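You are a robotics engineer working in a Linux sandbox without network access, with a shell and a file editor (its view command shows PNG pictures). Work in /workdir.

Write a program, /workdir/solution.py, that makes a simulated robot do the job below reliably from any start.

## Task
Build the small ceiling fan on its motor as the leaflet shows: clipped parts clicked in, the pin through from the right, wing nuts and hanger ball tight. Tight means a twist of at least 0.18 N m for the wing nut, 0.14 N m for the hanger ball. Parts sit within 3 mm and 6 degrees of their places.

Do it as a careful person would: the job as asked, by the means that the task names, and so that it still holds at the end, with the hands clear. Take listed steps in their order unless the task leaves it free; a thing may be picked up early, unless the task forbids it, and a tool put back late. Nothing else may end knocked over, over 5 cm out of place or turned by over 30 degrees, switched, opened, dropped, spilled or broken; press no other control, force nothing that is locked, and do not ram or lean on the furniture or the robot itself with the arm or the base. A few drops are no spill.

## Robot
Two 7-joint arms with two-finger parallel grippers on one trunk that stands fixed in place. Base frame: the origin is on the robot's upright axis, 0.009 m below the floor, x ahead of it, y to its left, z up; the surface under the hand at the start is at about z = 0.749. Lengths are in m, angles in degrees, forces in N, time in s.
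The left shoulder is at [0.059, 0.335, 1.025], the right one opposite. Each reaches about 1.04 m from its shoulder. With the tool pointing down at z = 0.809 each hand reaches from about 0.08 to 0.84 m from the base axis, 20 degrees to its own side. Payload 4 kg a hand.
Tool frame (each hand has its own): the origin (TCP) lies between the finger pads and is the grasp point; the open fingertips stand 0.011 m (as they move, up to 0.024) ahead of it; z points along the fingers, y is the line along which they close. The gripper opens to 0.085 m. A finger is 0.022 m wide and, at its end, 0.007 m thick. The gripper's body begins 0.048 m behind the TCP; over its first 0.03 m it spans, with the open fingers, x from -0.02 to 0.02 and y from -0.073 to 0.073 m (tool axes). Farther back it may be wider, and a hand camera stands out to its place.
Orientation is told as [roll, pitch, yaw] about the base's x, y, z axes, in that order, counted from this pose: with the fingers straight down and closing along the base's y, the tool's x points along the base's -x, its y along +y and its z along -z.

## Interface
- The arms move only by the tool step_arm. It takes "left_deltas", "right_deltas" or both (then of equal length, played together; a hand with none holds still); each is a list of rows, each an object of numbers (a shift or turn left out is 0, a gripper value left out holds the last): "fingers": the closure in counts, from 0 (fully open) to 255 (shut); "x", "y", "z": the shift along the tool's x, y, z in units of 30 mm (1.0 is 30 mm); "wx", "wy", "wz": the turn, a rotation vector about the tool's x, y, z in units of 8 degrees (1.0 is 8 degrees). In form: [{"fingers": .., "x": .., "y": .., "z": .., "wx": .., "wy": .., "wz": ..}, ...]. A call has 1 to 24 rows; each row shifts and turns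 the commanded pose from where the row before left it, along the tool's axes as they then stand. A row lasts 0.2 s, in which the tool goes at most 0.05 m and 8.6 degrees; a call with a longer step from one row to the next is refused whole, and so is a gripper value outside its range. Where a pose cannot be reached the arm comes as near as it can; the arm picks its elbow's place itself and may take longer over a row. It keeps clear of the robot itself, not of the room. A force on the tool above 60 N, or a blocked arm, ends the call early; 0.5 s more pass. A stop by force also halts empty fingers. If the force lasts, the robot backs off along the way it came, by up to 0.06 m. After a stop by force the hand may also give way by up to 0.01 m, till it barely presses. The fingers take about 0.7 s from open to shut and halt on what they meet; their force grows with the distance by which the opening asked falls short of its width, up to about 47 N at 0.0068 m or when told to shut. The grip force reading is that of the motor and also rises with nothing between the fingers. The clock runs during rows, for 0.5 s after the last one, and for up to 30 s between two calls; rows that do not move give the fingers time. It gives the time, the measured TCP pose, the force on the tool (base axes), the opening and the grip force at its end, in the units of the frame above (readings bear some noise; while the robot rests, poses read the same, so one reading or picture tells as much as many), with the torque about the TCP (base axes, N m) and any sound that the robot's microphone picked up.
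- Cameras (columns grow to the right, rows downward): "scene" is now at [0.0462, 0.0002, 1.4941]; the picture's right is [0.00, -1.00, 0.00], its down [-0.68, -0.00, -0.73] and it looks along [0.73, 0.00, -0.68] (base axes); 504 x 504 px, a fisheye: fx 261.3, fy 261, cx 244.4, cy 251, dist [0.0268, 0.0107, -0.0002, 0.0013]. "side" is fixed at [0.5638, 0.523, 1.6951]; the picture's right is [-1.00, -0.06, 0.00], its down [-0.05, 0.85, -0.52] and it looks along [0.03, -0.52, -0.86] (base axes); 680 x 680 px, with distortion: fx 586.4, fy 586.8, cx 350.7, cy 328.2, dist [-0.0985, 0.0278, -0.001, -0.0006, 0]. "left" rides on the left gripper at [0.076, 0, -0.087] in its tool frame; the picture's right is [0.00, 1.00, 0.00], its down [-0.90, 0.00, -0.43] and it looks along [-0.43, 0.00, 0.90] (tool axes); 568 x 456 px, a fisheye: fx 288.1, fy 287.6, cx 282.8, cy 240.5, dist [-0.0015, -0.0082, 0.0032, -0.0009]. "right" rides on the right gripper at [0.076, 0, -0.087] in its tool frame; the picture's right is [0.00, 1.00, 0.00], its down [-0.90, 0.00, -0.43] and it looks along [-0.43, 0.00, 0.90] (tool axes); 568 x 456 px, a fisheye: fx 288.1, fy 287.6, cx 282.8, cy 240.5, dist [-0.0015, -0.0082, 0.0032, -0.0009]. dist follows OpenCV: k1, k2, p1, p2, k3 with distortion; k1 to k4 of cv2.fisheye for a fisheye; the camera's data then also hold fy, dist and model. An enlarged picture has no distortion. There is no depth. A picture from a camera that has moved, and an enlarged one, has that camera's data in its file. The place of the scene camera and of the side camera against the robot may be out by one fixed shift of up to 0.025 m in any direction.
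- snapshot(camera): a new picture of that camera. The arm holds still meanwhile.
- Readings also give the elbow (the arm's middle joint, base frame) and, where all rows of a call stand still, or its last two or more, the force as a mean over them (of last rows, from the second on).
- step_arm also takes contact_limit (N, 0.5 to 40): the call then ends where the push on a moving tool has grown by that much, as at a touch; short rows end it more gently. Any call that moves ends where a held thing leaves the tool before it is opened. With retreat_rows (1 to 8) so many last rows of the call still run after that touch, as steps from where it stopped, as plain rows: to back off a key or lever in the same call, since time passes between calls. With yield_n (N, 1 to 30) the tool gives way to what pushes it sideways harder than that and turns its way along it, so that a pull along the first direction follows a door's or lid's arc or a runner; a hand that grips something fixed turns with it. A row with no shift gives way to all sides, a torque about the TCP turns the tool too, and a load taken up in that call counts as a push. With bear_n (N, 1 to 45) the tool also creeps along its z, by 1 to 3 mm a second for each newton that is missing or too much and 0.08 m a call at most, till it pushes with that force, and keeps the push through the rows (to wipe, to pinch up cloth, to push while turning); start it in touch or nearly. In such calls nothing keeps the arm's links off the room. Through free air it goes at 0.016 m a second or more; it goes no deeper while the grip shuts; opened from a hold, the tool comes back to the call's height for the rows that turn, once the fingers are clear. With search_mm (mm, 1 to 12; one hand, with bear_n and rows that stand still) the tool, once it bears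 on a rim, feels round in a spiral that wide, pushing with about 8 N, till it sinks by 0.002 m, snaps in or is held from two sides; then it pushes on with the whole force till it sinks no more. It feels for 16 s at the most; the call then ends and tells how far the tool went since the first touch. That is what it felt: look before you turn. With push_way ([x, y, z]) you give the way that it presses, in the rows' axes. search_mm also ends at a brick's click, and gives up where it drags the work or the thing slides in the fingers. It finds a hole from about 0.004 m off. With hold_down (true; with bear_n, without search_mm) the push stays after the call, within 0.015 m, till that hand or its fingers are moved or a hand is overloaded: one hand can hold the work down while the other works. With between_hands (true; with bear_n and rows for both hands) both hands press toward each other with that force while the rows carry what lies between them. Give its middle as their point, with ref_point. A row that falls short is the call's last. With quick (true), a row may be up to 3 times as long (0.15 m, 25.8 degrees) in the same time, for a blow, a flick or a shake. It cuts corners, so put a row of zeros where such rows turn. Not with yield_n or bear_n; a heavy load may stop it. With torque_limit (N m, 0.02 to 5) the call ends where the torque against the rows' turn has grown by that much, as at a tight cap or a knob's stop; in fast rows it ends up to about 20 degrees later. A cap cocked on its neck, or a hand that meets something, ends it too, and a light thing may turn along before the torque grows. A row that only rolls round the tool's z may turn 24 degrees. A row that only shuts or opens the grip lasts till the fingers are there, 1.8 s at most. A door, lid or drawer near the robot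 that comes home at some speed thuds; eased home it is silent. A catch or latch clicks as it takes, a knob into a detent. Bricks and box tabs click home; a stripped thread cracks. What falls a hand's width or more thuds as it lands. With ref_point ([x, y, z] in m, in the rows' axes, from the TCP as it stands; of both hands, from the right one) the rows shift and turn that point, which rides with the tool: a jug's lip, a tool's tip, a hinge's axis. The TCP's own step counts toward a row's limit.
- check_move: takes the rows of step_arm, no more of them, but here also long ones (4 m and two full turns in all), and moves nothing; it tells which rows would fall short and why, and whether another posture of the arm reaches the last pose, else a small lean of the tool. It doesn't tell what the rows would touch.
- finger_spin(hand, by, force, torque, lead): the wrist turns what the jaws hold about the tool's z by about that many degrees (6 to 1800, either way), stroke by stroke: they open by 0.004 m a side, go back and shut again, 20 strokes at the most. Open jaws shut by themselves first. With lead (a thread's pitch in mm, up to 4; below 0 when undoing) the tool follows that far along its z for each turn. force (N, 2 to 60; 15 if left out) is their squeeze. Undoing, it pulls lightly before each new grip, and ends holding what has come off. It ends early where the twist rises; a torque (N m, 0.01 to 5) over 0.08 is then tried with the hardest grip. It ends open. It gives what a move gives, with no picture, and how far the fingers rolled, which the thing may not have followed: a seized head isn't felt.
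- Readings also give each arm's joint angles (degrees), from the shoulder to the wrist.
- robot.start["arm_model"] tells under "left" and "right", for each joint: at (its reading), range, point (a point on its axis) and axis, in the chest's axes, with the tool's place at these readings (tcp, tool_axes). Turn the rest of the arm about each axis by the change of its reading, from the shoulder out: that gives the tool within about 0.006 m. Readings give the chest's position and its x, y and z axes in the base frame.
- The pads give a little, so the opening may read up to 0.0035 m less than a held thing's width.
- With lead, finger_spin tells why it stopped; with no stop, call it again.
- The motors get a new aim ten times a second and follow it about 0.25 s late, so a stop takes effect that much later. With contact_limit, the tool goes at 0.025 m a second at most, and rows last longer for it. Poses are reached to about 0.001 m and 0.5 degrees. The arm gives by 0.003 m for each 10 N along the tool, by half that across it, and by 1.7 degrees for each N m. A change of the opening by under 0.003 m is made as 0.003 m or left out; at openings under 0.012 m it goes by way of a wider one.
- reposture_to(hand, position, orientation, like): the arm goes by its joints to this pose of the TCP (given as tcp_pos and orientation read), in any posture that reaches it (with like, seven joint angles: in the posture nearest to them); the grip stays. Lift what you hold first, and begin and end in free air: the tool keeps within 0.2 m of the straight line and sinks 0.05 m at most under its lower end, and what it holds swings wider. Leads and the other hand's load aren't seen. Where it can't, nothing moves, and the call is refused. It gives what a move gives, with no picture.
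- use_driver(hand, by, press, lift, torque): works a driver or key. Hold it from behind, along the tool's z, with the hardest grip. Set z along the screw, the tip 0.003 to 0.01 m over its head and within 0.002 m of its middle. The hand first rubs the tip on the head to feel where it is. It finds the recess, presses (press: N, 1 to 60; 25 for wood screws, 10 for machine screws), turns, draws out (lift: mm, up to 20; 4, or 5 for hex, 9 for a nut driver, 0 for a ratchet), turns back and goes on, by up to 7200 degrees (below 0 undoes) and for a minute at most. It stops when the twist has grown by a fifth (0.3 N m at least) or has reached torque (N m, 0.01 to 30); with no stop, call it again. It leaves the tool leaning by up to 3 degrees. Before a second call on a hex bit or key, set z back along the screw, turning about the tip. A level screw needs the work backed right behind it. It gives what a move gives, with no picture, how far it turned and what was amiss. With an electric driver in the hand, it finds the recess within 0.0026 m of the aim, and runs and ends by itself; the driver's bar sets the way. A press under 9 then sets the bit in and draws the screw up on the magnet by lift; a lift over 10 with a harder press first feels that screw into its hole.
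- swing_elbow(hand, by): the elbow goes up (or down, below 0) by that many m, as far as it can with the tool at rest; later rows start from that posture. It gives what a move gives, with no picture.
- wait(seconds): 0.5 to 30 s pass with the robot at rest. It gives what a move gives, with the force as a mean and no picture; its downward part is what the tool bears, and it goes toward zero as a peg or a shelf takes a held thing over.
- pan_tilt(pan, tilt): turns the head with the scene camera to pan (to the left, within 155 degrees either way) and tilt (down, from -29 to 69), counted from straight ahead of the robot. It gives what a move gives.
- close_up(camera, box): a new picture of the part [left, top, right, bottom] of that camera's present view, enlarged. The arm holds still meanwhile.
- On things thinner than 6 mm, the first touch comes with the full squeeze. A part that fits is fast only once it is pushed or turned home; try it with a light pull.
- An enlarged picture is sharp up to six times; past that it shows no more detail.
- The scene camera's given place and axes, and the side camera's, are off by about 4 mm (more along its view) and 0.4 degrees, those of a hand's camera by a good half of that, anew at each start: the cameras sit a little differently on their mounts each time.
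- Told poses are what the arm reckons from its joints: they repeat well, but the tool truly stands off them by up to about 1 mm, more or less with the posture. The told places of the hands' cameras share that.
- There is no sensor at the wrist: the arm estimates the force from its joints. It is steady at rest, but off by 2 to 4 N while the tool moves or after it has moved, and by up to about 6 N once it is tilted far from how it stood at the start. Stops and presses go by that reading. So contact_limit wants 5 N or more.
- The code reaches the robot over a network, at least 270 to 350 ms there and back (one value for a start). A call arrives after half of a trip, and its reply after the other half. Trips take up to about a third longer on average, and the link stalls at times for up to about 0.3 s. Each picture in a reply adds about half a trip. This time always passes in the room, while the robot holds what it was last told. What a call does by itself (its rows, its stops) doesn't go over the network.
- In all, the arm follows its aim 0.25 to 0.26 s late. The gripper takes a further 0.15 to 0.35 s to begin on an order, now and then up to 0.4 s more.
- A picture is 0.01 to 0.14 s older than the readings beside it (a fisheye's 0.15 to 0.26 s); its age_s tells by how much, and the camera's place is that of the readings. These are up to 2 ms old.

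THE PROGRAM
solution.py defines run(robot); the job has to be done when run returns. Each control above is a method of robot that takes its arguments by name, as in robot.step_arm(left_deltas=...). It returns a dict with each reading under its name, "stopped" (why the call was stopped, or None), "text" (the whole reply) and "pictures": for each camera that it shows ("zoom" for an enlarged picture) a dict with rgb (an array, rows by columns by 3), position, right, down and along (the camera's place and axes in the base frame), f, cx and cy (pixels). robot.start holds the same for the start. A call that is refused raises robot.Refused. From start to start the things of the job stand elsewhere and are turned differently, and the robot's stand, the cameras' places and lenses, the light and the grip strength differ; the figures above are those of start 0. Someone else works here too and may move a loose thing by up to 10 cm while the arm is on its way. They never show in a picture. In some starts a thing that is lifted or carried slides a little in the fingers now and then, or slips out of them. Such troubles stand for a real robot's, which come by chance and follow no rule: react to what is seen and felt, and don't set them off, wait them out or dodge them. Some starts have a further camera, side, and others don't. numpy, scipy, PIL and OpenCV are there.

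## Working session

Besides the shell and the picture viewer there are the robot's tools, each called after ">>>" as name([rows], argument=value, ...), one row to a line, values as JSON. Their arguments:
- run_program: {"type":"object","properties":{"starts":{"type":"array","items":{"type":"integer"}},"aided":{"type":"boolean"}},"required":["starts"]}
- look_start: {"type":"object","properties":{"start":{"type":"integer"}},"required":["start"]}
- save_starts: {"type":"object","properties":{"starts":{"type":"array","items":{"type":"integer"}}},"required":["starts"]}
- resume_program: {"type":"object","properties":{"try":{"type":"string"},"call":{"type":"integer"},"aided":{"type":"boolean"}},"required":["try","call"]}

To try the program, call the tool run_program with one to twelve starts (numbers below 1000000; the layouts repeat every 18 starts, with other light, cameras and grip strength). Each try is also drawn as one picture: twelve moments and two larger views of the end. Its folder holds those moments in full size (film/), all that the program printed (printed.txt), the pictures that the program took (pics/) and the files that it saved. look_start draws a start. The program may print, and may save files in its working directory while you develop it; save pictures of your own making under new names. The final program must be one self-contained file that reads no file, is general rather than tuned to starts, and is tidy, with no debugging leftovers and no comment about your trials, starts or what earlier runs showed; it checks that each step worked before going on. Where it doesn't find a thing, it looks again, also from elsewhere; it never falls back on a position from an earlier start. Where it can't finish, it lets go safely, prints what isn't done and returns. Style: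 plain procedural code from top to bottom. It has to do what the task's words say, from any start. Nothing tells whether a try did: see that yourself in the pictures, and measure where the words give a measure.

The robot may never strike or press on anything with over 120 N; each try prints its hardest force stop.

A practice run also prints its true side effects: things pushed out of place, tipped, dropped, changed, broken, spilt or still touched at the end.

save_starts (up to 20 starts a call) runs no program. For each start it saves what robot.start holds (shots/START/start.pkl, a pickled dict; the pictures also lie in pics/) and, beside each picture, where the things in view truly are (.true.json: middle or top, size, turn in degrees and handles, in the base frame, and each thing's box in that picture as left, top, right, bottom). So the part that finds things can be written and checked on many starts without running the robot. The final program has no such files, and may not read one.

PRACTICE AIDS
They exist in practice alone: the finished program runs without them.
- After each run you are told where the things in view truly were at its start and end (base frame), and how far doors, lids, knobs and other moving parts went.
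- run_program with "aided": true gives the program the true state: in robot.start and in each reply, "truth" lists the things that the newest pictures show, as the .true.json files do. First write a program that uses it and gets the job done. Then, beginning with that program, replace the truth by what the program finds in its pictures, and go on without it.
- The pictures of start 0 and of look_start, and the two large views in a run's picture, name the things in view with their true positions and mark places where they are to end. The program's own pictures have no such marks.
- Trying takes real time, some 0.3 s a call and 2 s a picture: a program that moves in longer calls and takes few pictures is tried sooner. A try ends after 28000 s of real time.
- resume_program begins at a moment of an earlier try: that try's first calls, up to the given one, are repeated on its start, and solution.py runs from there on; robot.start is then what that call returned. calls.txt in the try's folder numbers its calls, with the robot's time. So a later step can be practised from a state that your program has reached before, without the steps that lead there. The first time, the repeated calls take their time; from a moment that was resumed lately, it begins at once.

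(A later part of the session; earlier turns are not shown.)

```bash
cd /workdir; sed -n 1501,1830p solution.py
```

```text
        costs.append(totals.min())
        place = target
    return costs[0], legs


def plan_over(thing, seats, stopovers, choice, direct):
    """The first move of the cheapest way to a seat with these grips; at stopovers the grip or hand is changed."""
    name, around, access = thing["name"], obstacles(all_but(thing)), {}
    holds = {key: np.array([hold[key] for hold in choice]) for key in choice[0]}
    ends = [shift(*way_out(name) * SEATS[name][3]) @ seat for seat in seats]
    places = np.array([settled(name, thing["pose"]), *ends, *stopovers])
    final = np.repeat([False, True, False], [1, len(seats), len(stopovers)])
    take, put = grip_costs(name, places, final, holds)
    for _ in range(1500):
        cost, legs = cheapest_route(take, put, final, direct)
        if not legs:
            break
        stops = [(place, column % len(choice)) for start, column, end in legs for place in (start, end)]
        if all(stop in access for stop in stops):
            _, column, end = legs[0]
            return choice[column % len(choice)] | {
                "thing": thing, "hand": STATE["hands"][column // len(choice)], "cost": cost, "final": final[end],
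                "take": access[stops[0]], "put": access[stops[1]], "place": [None, *seats, *stopovers][end]}
        for place, hold in set(stops) - set(access):
            pose = over_bench(places[place] @ holds["pose"][hold], holds["width"][hold])
            ways = [way_out(name)] if final[place] else [Z, -pose[:3, 2]]
            ways += [] if place else [unit(-pose[:3, 2] * [1, 1, 0.3])]
            points = np.concatenate([around, cloud_of(name, places[place])])
            toll, *access[place, hold] = best_access(points, pose, holds["width"][hold], ways)
            take[place, hold::len(choice)] += toll
            put[place, hold::len(choice)] += toll
    return {"cost": np.inf}


def plan(thing, direct=True):
    """The next move for the thing: straight to its seat if that is easy, else by way of the open bench."""
    name, kind, pose = thing["name"], PARTS[thing["name"]], settled(thing["name"], thing["pose"])
    seats, rests = free_seats(name), kind["layings"]
    if name == "blade":
        if covered(thing, taken_seats(name), 5):
            return {"cost": np.inf}
        loose = [rival for rival in all_but(thing) if not rival["fitted"]]
        seats = [seat for seat in seats if not any(covered(rival, [seat]) for rival in loose)] or seats
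    move = plan_over(thing, seats, [], kind["grips"], direct)
    if move["cost"] > 11:
        move = plan_over(thing, seats, resting_places(thing, rests, 300), kind["grips"], direct)
    if move["cost"] > 20 and kind["radius"] < 30:
        as_it_lies = shift(*-pose[:2, 3], -cloud_of(name, pose)[:, 2].min()) @ pose
        rival = plan_over(thing, seats, resting_places(thing, [*rests, as_it_lies], 400),
                          kind["grips"] + makeshift_grips(name, pose), direct)
        move = min(move, rival, key=lambda move: move["cost"])
    return move


def easiest(courses, costs, width, things):
    """The hand and the course of tool poses that suit best, among those that leave the gripper room."""
    costs = np.array([strain(hand, courses).mean(1) + costs + gap(tool(hand), courses[0, 0])[0] / 1000
                      for hand in STATE["hands"]])
    costs += STATE["random"].uniform(0, 0.5 * STATE["failures"], costs.shape)
    points = obstacles(things)
    points = points[np.linalg.norm(points - courses[..., :3, 3].mean((0, 1)), axis=1) < 250]
    for index in np.argsort(costs, None)[:np.isfinite(costs).sum()]:
        course = courses[index % len(courses)]
        if all(room(points, pose, width, 3) > 2 for pose in course):
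            return STATE["hands"][index // len(courses)], course
    raise Failed("no hand gets there")


def touches(face, leans, rolls=(0,)):
    """Tool poses in which the shut fingertips touch a face (a pose with z out of its middle), flat or by an edge."""
    tips = [turn(Y * lean) @ DOWN @ shift(aside, 0, -fingertip(0)) @ turn(Z * roll) for lean in leans for roll in rolls
            for aside in ([(6.8 if roll else 10.5) * np.sign(lean)] if lean else [0, 3, -3])]
    return np.concatenate([face @ spin @ tips for spin in ROUND])


def trail(name, pose, point, pull):
    """The poses that a part goes through while this point of it is drawn across the bench."""
    poses, count = [], int(np.linalg.norm(pull) / 5)
    for share in np.arange(count) / count:
        lever = (point + pull * share - middle_of(name, pose)) * [1, 1, 0]
        spin = np.cross(lever, pull / count) / (lever @ lever + (0.42 * PARTS[name]["radius"]) ** 2)
        pose = shift(*pull / count) @ about(point + pull * share, np.degrees(spin)) @ pose
        poses.append(pose)
    return poses


def pull_on(name, pose, hooked):
    """A random pull on the part, by its top or hooked behind it: where to touch, the pull and the part's poses."""
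    random, cloud, floor = STATE["random"], cloud_of(name, pose), STATE["bench"][2, 3]
    facing = turn(Z * random.uniform(0, 360))
    way = facing[:3, 0]
    pull = way * random.uniform(25, 70 + PARTS[name]["radius"])
    if hooked:
        middle = middle_of(name, pose)
        point = middle + way * (np.min((cloud - middle) @ way) - random.uniform(3, 16))
        return shift(*point[:2], floor + 4.5) @ facing, pull, trail(name, pose, middle, pull)
    for point in random.choice(cloud, (99, 2)).mean(1):
        nearby = cloud[np.linalg.norm((cloud - point)[:, :2], axis=1) < 5]
        if len(nearby) >= 20:
            break
    return shift(*point[:2], nearby[:, 2].max(initial=floor)) @ facing, pull, trail(name, pose, point, pull)


def plan_drag(thing):
    """A hand and a course on which its shut fingertips draw the thing to where it is easier to take.

    The hand turns as the thing would by itself, so it does not matter how well the fingertips cling to it.
    """
    name, start, floor, options = thing["name"], thing["pose"], STATE["bench"][2, 3], []
    pose, points, small = settled(name, start), obstacles(all_but(thing)), PARTS[name]["radius"] < 30
    cloud, around, tall = cloud_of(name, pose), KDTree(points), KDTree(points[points[:, 2] > floor + 25, :2])
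    for hooked in STATE["random"].random(800) < (1 if name == "wing nut" else 0.6 * small):
        face, pull, poses = pull_on(name, pose, hooked)
        outlines = [cloud_of(name, later)[::5] for later in poses]
        if (moved(inverse(STATE["bench"]), middle_of(name, poses[-1]))[0] < -200
                or any(around.query(outline + 4 * Z, distance_upper_bound=2)[0].min() < 2 for outline in outlines[1:])):
            continue
        motions = np.array(poses[::-4][::-1]) @ inverse(pose)
        tips = [tip for tip in STATE["random"].choice(touches(face, span(60), (0, 90)), 80)
                if not hooked or (3 < room(cloud, tip, 0) < 9 and min(abs(face[:3, 0] @ tip[:3, :2])) < 0.3)]
        if not tips:
            continue
        courses = np.array([[shift(0, 0, 40) @ tip @ shift(0, 0, -50), tip @ shift(0, 0, -50), tip @ shift(0, 0, -14),
                             tip, *motions @ tip] for tip in tips])
        try:
            hand, course = easiest(courses, between(courses[:, 0, :3, 2], -Z) / 30, 0, all_but(thing))
        except Failed:
            continue
        clearance = min(tall.query(outlines[-1][:, :2])[0].min(), 60)
        options.append(((hand, course, poses[-1]), np.linalg.norm(pull) / 30 - clearance / 6 - 8 * hooked))
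        if len(options) == 50:
            break
    if not options:
        raise Failed(f"the {name} can be neither taken nor drawn out")
    rated = []
    for option, cost in sorted(options, key=second)[:8 if small else 50]:
        thing["pose"] = option[2]
        rated.append((option, cost + min(plan(thing)["cost"], 60)))
    thing["pose"] = start
    return min(rated, key=second)[0]


# ---------------------------------------------------------------- taking things and putting them down

def feel_toward(hand, goal, limit=8):
    """Goes straight to the goal unless the tool meets something; gives what is left of the way."""
    way = unit((goal - tool(hand))[:3, 3])
    follow(hand, line(tool(hand), goal, 10), contact_limit=limit)
    return (goal - tool(hand))[:3, 3] @ way


def back_off(hand, way, distance):
    follow(hand, line(tool(hand), within_reach(hand, shift(*way * distance) @ tool(hand)), 15))


def pinch_point(pose, width):
    return moved(pose, Z * (fingertip(width) - 5))


def frame_for(thing):
    return 25 + min(PARTS[thing["name"]]["radius"], 45)


def zoom_on_load(move):
    return zoom(move["hand"], pinch_point(tool(move["hand"]), move["width"]), frame_for(move["thing"]))


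def pick(move):
    """Takes the thing, after a last look from close by, and lifts it."""
    thing, hand, width, (way, jaw) = move["thing"], move["hand"], move["width"], move["take"]
    name, planned = thing["name"], thing["pose"]
    grasp = over_bench(settled(name, planned) @ move["pose"], width)
    thing["sure"] = False
    STATE["tried"].append(grasp)
    park(other(hand))
    travel(hand, shift(*way * 70) @ grasp, [shift(*way * 30) @ grasp], jaw)
    view = zoom(hand, pinch_point(grasp, width), frame_for(thing))
    support = refit(thing, [view], (2, 2, 0.4, 1, 1, 3), 3)
    if support < 0.22 or gap(thing["pose"], planned)[0] > 3 + STATE["failures"]:
        raise Failed(f"the {name} has moved")
    move["grasp"] = grasp = over_bench(settled(name, thing["pose"]) @ move["pose"], width)
    thing["pose"] = afloat(name, settled(name, thing["pose"]))
    reach(hand, shift(*way * 18) @ grasp, 0.6)
    if feel_toward(hand, grasp) < (2.3 if move["seats"] else 4):
        if gap(tool(hand), grasp)[0] > 0.8:
            sweep(hand, [grasp])
        fingers(hand, 0)
    if not max(width - (4.5 if move["seats"] else 30), 1.5) < opening(hand) < width + 3:
        fingers(hand, jaw)
        back_off(hand, way, 70)
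        raise Failed(f"the fingers did not get hold of the {name}")
    off_middle = moved(inverse(tool(hand)), pinch_point(grasp, width))[1]
    move["pose"], STATE["load"] = inverse(thing["pose"]) @ tool(hand) @ shift(0, off_middle), move
    back_off(hand, way, 70 if way[2] < 0.99 else 45 if name == "downrod" else 25)
    move["support"] = 0.35
    held = tool(hand) @ inverse(move["pose"])
    rolls = span(18, 9) if name == "wing nut" and abs(held[2, 2]) < 0.3 else ()  # it may still be rolled as it lay
    measure_load(move, zoom_on_load(move), 3, [held @ turn(Z * roll) for roll in rolls])


def measure_load(move, view, looseness=1, slides=()):
    """Finds how the thing sits in the fingers; tells whether it shows there as clearly as it did before.

    Slides are other poses into which it may have got.
    """
    thing, hand = move["thing"], tool(move["hand"])
    model, slack = PARTS[thing["name"]]["model"], np.array([0.4, 0.3, 0.4, 1, 2, 1]) * looseness
    if opening(move["hand"]) < 1.5:
        raise Failed(f"the {thing['name']} has slipped out")
    before = hand @ inverse(move["pose"])
    pose, support = fit(model, before, [view], slack, 3, hand)
    clear = support > 0.8 * move["support"] and gap(pose, before)[0] < 1.2 * looseness
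    for slide in slides:
        slid, merit = fit(model, slide, [view], slack, 3, hand)
        pose, support = max((pose, support), (slid, merit - 0.02 - 0.002 * gap(slide, before)[1]), key=second)
        clear = support > 0.72 * move["support"]
    thing["pose"] = pose if clear else before
    if clear:
        move.update(pose=inverse(pose) @ hand, support=support)
    return clear


def examine(move):
    """Measures the held thing afresh, in front of the nearest patch of bare bench."""
    hand, floor, start = move["hand"], STATE["bench"][2, 3], tool(move["hand"])
    points = obstacles(all_but(move["thing"]))
    heights, options = height_map(points, 5), []
    for pose in (shift(x, y, 30) @ start for x in span(240, 20) for y in span(240, 20)):
        outline = cloud_of(move["thing"]["name"], pose @ inverse(move["pose"]))[::25]
        behind = np.array([cast({"pose": pose @ MOUNT}, outline, floor + rise) for rise in (1, 25, 50)])
        off_bench = abs(moved(inverse(STATE["bench"]), behind)[..., 0] - 80) > 300
        cluttered = (heights(behind) > behind[..., 2]) | off_bench
        if moved(inverse(STATE["bench"]), outline)[:, 0].mean() > -170:
            options.append((pose, 8 * cluttered.any(0).mean() + strain(hand, pose) + gap(pose, start)[0] / 100))
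    travel(hand, next((pose for pose, _ in sorted(options, key=second) if room(points, pose, 85, 21) > 20), start))
    pose, view = tool(hand), zoom_on_load(move)
    former_up, pinch = (pose @ inverse(move["grasp"]))[:3, 2], pinch_point(pose, move["width"])
    slides = [shift(*slide) @ about(pinch, pose[:3, 1] * angle) @ pose @ inverse(move["pose"])
              for slide in (-Z, -3 * Z, -5 * Z, 4 * former_up, -4 * former_up) for angle in span(42, 6)]
    if not (measure_load(move, view, 1.5) or measure_load(move, view, 1.5, slides)):
        raise Failed(f"the {move['thing']['name']} has shifted in the fingers")


def let_go(move, way, jaw):
    """Opens the fingers, draws back and sees whether the thing stays as it was left."""
    hand, thing = move["hand"], move["thing"]
    left = thing["pose"] = tool(hand) @ inverse(move["pose"])
    STATE["load"] = None
    fingers(hand, jaw)
    back_off(hand, way, 30 if abs(way[2] - 0.5) > 0.49 else 70)
    view = zoom(hand, left[:3, 3], frame_for(thing))
    support = refit(thing, [view], (1.5, 1.5, 1, 2, 2, 3), 3)
    thing["sure"] = support > 0.42 and gap(thing["pose"], left)[0] < 2.5


def set_down(move, place, way, jaw):
    """Lowers the held thing to a resting place, coming from the given direction, and lets go."""
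    hand, width = move["hand"], move["width"]
    pose = over_bench(place @ move["pose"], width)
    travel(hand, shift(*way * 70) @ pose, [shift(*way * (32 if move["thing"]["name"] == "downrod" else 14)) @ pose])
    measure_load(move, zoom_on_load(move))
    feel_toward(hand, within_reach(hand, over_bench(place @ move["pose"], width)))
    let_go(move, way, jaw)


def put_back(move):
    """Returns what the hand holds to where it was taken from; if it is gone, it has to be looked for."""
    STATE["load"] = None
    fingers(move["hand"], 0)
    if opening(move["hand"]) < 1.5:
        STATE.update(things=all_but(move["thing"]), surveyed=False)
    else:
        STATE["load"] = move
        set_down(move, move["grasp"] @ inverse(move["pose"]), *move["take"])
        move["thing"]["sure"] = False


def lay_down(hand):
    """Lowers what the hand holds till it rests on whatever is below, and lets go."""
    STATE["load"] = None
    feel_toward(hand, shift(0, 0, STATE["bench"][2, 3] - tool(hand)[2, 3]) @ tool(hand))
    fingers(hand, opening(hand) + 14)
    back_off(hand, Z, 70)


def drag(thing):
    """Draws a thing that cannot be taken across the bench. Fingertips that land on it press on it lightly."""
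    thing["sure"] = False
    hand, (_, above, near, start, *onward), pose = plan_drag(thing)
    park(other(hand))
    travel(hand, above, width=0)
    reach(hand, near, 1)
    feel_toward(hand, shift(0, 0, 2) @ start, 6)
    left = feel_toward(hand, shift(0, 0, -3) @ start, 6)
    press = shift(0, 0, (tool(hand) - start)[2, 3] - 3 * (left > 1))
    follow(hand, path_through(hand, press @ [start, *onward], 5), contact_limit=25)
    thing.update(pose=pose, handled=True)
    back_off(hand, unit(0.2 * Z - tool(hand)[:3, 2]), 50)
    raise Failed(f"the {thing['name']} had to be drawn out first")


# ---------------------------------------------------------------- fitting the parts

TIGHT = 0.45  # N m, with room for the error of the torque reading
PECKS = [(0, 0), (1.5, 0), (-1.5, 0), (0, 1.5), (0, -1.5), (3, 0), (-3, 0)]


def line_up(move):
    """Holds the part before its seat and judges both in one picture; gives the seat, and whether the part was clear."""
    name, hand = move["thing"]["name"], move["hand"]
    way, lead = way_out(name), SEATS[name][2]
    seat = min(free_seats(name), key=lambda seat: sum(gap(seat @ move["pose"], move["goal"])))
    travel(hand, shift(*way * (lead + 30)) @ seat @ move["pose"], [shift(*way * (lead + 9)) @ seat @ move["pose"]])
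    view = zoom(hand, seat[:3, 3] + way * lead, 70)
    clear = measure_load(move, view)
    motor, _ = fit(MOTOR, STATE["motor"], [view], [1, 1, 0.5, 0.1, 0.1, 0.2], 2.5,
                   blockers=[solid_of(thing) for thing in STATE["things"]])
    return motor @ inverse(STATE["motor"]) @ seat, clear


def ease_in(hand, goal, way):
    """Pushes on gently to the goal's depth, letting the part lead sideways, while that gains; gives what is left."""
    left, before = feel_toward(hand, goal, 6), np.inf
    while 1 < left < before - 0.4:
        left, before = feel_toward(hand, shift(*-way * left) @ tool(hand)), left
    return left


def mount(move):
    """Puts the held part on its seat. Where it catches, it is tried a little to each side, then measured anew."""
```

```bash
cd /workdir; sed -n 1831,2106p solution.py
```

```text
    name, hand, STATE["heard"] = move["thing"]["name"], move["hand"], ""
    way, (lead, short) = way_out(name), SEATS[name][2:]
    for again in (False, True, True):
        if again:
            examine(move)
        seat, clear = line_up(move)
        if not clear and not again:
            continue
        goal, left = shift(*way * short) @ seat @ move["pose"], lead - short - 2
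        across = unit(np.cross(goal[:3, 1], way))
        for peck in np.array(PECKS) @ [across, np.cross(way, across)]:
            reach(hand, shift(*way * (left + 4) + peck + move["sway"]) @ goal)
            left = ease_in(hand, shift(*peck) @ goal, way)
            if left < (1.8 if name == "wing nut" and not again else 3):
                return let_go(move, *move["put"])
            back_off(hand, way, 7)
        back_off(hand, way, lead - left + 6)
    raise Failed(f"the {name} does not go on")


def lean_on(hand, way, force, rest):
    """Builds up a push against the given direction, free of side load, till a snap or the force; then eases off."""
    sunk = np.zeros(3)
    for _ in range(14):
        felt = read(hand, "contact_force") - rest
        if "snap" in STATE["heard"] or felt @ way > force - 2:
            break
        nudge = (felt - way * min(force, felt @ way + 9)) / 1.8
        if follow(hand, [shift(*nudge) @ tool(hand)])["stopped"]:
            return
        sunk += nudge
    follow(hand, line(tool(hand), shift(*-sunk) @ tool(hand), 10))


def push_home(thing, face, leans, force):
    """Presses on a face of the part with the shut fingertips."""
    (seat, distance), way = nearest_seat(thing), way_out(thing["name"])
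    poses = touches(seat @ face, leans)
    hand, (pose,) = easiest(poses[:, None], between(poses[:, :3, 2], -Z) ** 0.5 / 2, 0, all_but(thing))
    before = shift(*way * (distance + 7)) @ pose
    park(other(hand))
    travel(hand, shift(0, 0, 30) @ before, width=0)
    reach(hand, before, 0.5)
    rest = read(hand, "contact_force")
    feel_toward(hand, pose, 6)
    lean_on(hand, way, force, rest)
    sweep(hand, [before, shift(0, 0, 25) @ before], 15)


def click_in(thing):
    """Presses a block that stands right way up in its clip till the click is heard."""
    if "snap" not in STATE["heard"]:
        find_top(thing)
        if thing["pose"][2, 2] < 0:
            raise Failed(f"the {thing['name']} is upside down")
        push_home(thing, shift(*2 * PARTS[thing["name"]]["middle"]), span(20, 4), 48)
    if "snap" not in STATE["heard"]:
        raise Failed(f"the {thing['name']} has not clicked")


def push_through(thing):
    """Pushes the pin in by its head, harder after each setback."""
    leans = [side * lean for side in (1, -1) for lean in range(45, 80, 5)]
    push_home(thing, shift(-14) @ turn(Y * -90), leans, min(12 + 8 * STATE["failures"], 36))


def resisted(reply):
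    return "torque" in (reply["stopped"] or "")


def stays_put(hand):
    """Eases the fork and turns it on again slowly; tells whether the nut resists."""
    step(hand, [{"wz": -2.5}])
    return resisted(step(hand, [{"wz": 0.5}] * 18, torque_limit=TIGHT))


def screw_nut(thing):
    """Drives the wing nut down with the fingers as a loose fork, half a turn at a time, till it is tight."""
    (seat, distance), jaw, stroke = nearest_seat(thing), 12.5, 204
    forks = np.array([shift(*thing["pose"][:3, 3] + 10 * Z) @ turn(moved(turn(Z * bearing), Y * -lean)) @ spin @ DOWN
                      @ shift(0, 0, -fingertip(jaw))
                      for lean in range(0, 18, 2) for bearing in span(90, 15) for spin in ROUND])
    rolls = np.array([turn(Z * roll) for roll in range(0, stroke + 50, 25)])
    hand, (fork, *_) = easiest(shift(0, 0, 11) @ forks[:, None] @ rolls, between(forks[:, :3, 2], -Z) / 8, jaw,
                               all_but(thing))
    done = (heading(fork[:3, 0]) - heading(thing["pose"][:3, 1])) % 180
    park(other(hand))
    travel(hand, shift(0, 0, 20) @ fork @ turn(Z * done), width=jaw)
    for count in range(24):
        above = shift(0, 0, -min(0.4 * count, distance)) @ fork @ turn(Z * done)
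        reach(hand, above, 0.9)
        if feel_toward(hand, shift(0, 0, -11) @ above) > 3:
            break
        rows = int((stroke - done) / 21) + 1
        reply = step(hand, [{"wz": (stroke - done) / rows / 8}] * rows, torque_limit=TIGHT)
        thing["pose"] = (shift(*seat[:3, 3] + Z * max(distance - 0.4 * (count + 1), 0))
                         @ turn(Z * (heading(tool(hand)[:3, 1]) + stroke - 180)))
        if resisted(reply):
            tight = stays_put(hand) and stays_put(hand)
            fingers(hand, 25)
            back_off(hand, Z, 25)
            if tight:
                return
            break
        step(hand, [{"wz": -2.55} | jaws(18), {}, {"z": -11 / 30}, {}, {"wz": -2.55} | jaws(jaw)] + [{"wz": -2.55}] * 8)
        done = 0
    raise Failed("the wing nut is not yet tight")


def holds_fast(hand, centre):
    """Grips the ball anew and turns it on slowly; tells whether it resists."""
    fingers(hand, opening(hand) + 10)
    fingers(hand, 0)
    reply = follow(hand, [about(centre, -Z * angle) @ tool(hand) for angle in range(3, 31, 3)], torque_limit=TIGHT)
    return resisted(reply)


def screw_ball(thing):
    """Screws the ball down, a third of a turn with each new grip, till it is tight."""
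    centre, width = thing["pose"][:3, 3], 40
    holds = np.array([shift(*centre) @ hold["pose"] for hold in BALL_GRIPS])
    turns = np.array([about(centre, -Z * angle) for angle in range(0, 161, 8)])
    hand, course = easiest(turns @ holds[:, None], between(holds[:, :3, 2], -Z) / 15, width + 14, all_but(thing))
    stroke = list(course[:16])
    park(other(hand))
    travel(hand, shift(0, 0, 30) @ stroke[0], width=width + 14)
    feel_toward(hand, stroke[0])
    for _ in range(20):
        reach(hand, stroke[0], 0.6)
        fingers(hand, 0)
        reply = follow(hand, stroke[1:], torque_limit=TIGHT)
        tight = resisted(reply) and holds_fast(hand, centre) and holds_fast(hand, centre)
        fingers(hand, width + 14)
        if tight:
            return back_off(hand, Z, 30)
        sweep(hand, stroke[int(gap(tool(hand), stroke[0])[1] / 8)::-1])
    raise Failed("the hanger ball is not yet tight")


FASTENINGS = {"terminal block": click_in, "capacitor": click_in, "wing nut": screw_nut, "pin": push_through,
              "hanger ball": screw_ball}


def rod_sway():
    """How far the top of the fitted downrod stands off the motor's axis."""
    rod = next(thing for thing in fitted_things() if thing["name"] == "downrod")
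    refit(rod, look_twice(rod), (0.5, 0.5, 0.3, 1, 1, 0.1), 3)
    return (rod["pose"][:3, 2] - Z) * 120


def check_clamp(seat):
    """Makes sure that the clamp and the blade under a wing nut's seat are still there; else both count as loose."""
    below, shares = {thing["name"]: thing for thing in fitted_things() if gap(thing["pose"], seat)[0] < 30}, []
    for view in look_twice(below["clamp"]):
        clamp, blade = (silhouette(view, [solid_of(below[name])]) for name in ("clamp", "blade"))
        masks = colour_masks(view)
        shares.append([masks["blue"][clamp].mean(), masks["wood"][blade & ~clamp].mean()])
    if np.max(shares, 0).min() < 0.45:
        for thing in below.values():
            thing.update(fitted=False, sure=False)
        raise Failed("a clamp has come off its seat")


def carry(thing, direct=True):
    """Takes the thing to its seat, or to a place from which it can get there.

    Where no grip gets at it, it is drawn out, or a loose thing that hems it in is put elsewhere.
    """
    move = plan(thing, direct)
    if np.isinf(move["cost"]):
        rivals = neighbours(thing) if direct and STATE["failures"] % 2 and PARTS[thing["name"]]["radius"] < 30 else []
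        if not rivals:
            return drag(thing)
        thing["sure"] = False
        inspect(rivals[0])
        return carry(rivals[0], direct=False)
    move["goal"] = move["place"] @ move["pose"]
    move["sway"] = rod_sway() if move["final"] and thing["name"] in ON_ROD else 0
    if move["final"] and thing["name"] == "wing nut":
        check_clamp(move["place"])
    pick(move)
    thing["handled"] = True
    if move["final"]:
        mount(move)
    else:
        set_down(move, move["place"], *move["put"])


def advance(name):
    """Takes the next small step toward having one more part of this name fitted."""
    loose = [thing for thing in STATE["things"] if not thing["fitted"]]
    due = [thing for thing in loose if thing["name"] == name]
    if name == "blade" and STATE["failures"] < 6:
        in_the_way = [thing for thing in loose if covered(thing, free_seats(name))]
        due = [thing for thing in in_the_way if thing["name"] != name] or in_the_way or due
    if STATE["load"]:
        return put_back(STATE["load"])
    if not STATE["surveyed"]:
        return survey()
    if not due:
        STATE["surveyed"] = False
        raise Failed(f"no {name} is to be seen")
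    thing = min(due, key=lambda thing: (not thing["handled"], gap(thing["pose"], STATE["motor"])[0]))
    if not thing["sure"]:
        return inspect(thing)
    if thing["name"] != name:
        return carry(thing, direct=False)
    seat, distance = nearest_seat(thing)
    if thing["fast"] and distance > 2.5:
        thing.update(sure=False, fast=np.isinf(distance))
        raise Failed(f"the {name} is not home")
    if thing["fast"] or (name not in FASTENINGS and distance < 2):
        thing.update(pose=seat, fitted=True)
        STATE.update(failures=0, tried=[])
    elif name in FASTENINGS and distance < SEATS[name][2] - 1:
        thing["sure"] = False
        FASTENINGS[name](thing)
        thing.update(fast=True, pose=nearest_seat(thing)[0])
    else:
        carry(thing)


def prepare():
    """Finds the motor and learns which hands can work on it."""
    for hand in HANDS:
        park(hand)
    view, motors = find_motor(), {}
    for hand in HANDS[::-1]:
        try:
            motors[hand] = measure_motor(hand)
        except Failed as failure:
            print(f"The {hand} arm is left out: {failure}.")
    if not motors:
        raise Failed("neither hand could measure the motor")
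    set_motor(np.mean(list(motors.values()), 0))
    STATE.update(hands=list(motors), leaflet=match_leaflet(view))


def undone():
    return [name for name in SEATS for _ in range(missing(name, fitted_things()))]


def attempt(action, *arguments):
    """Does the action or counts a setback; every fourth setback calls for a new survey."""
    try:
        action(*arguments)
    except (Failed, STATE["robot"].Refused) as failure:
        print(f"Setback: {failure}.")
        STATE["failures"] += 1
        STATE["surveyed"] &= STATE["failures"] % 4 > 0


def assemble():
    """Works till the fan is built or one part has had too many setbacks; ends with the hands empty and clear."""
    for _ in range(600):
        if not undone() or STATE["failures"] >= 14:
            break
        if STATE["hands"]:
            attempt(advance, undone()[0])
        else:
            attempt(prepare)
    if STATE["load"]:
        attempt(put_back, STATE["load"])
    if STATE["load"]:
        attempt(lay_down, STATE["load"]["hand"])
    for hand in HANDS:
        attempt(park, hand)
    print(f"Not done: {', '.join(undone())}." if undone() else "The fan is built.")


def run(robot):
    STATE.clear()
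    STATE.update(robot=robot, start=robot.start, reading=robot.start, things=[], load=None, hands=[], heard="",
                 failures=0, tried=[], surveyed=False, greens={}, correction={hand: np.eye(4) for hand in HANDS},
                 random=np.random.default_rng(0))
    assemble()
```

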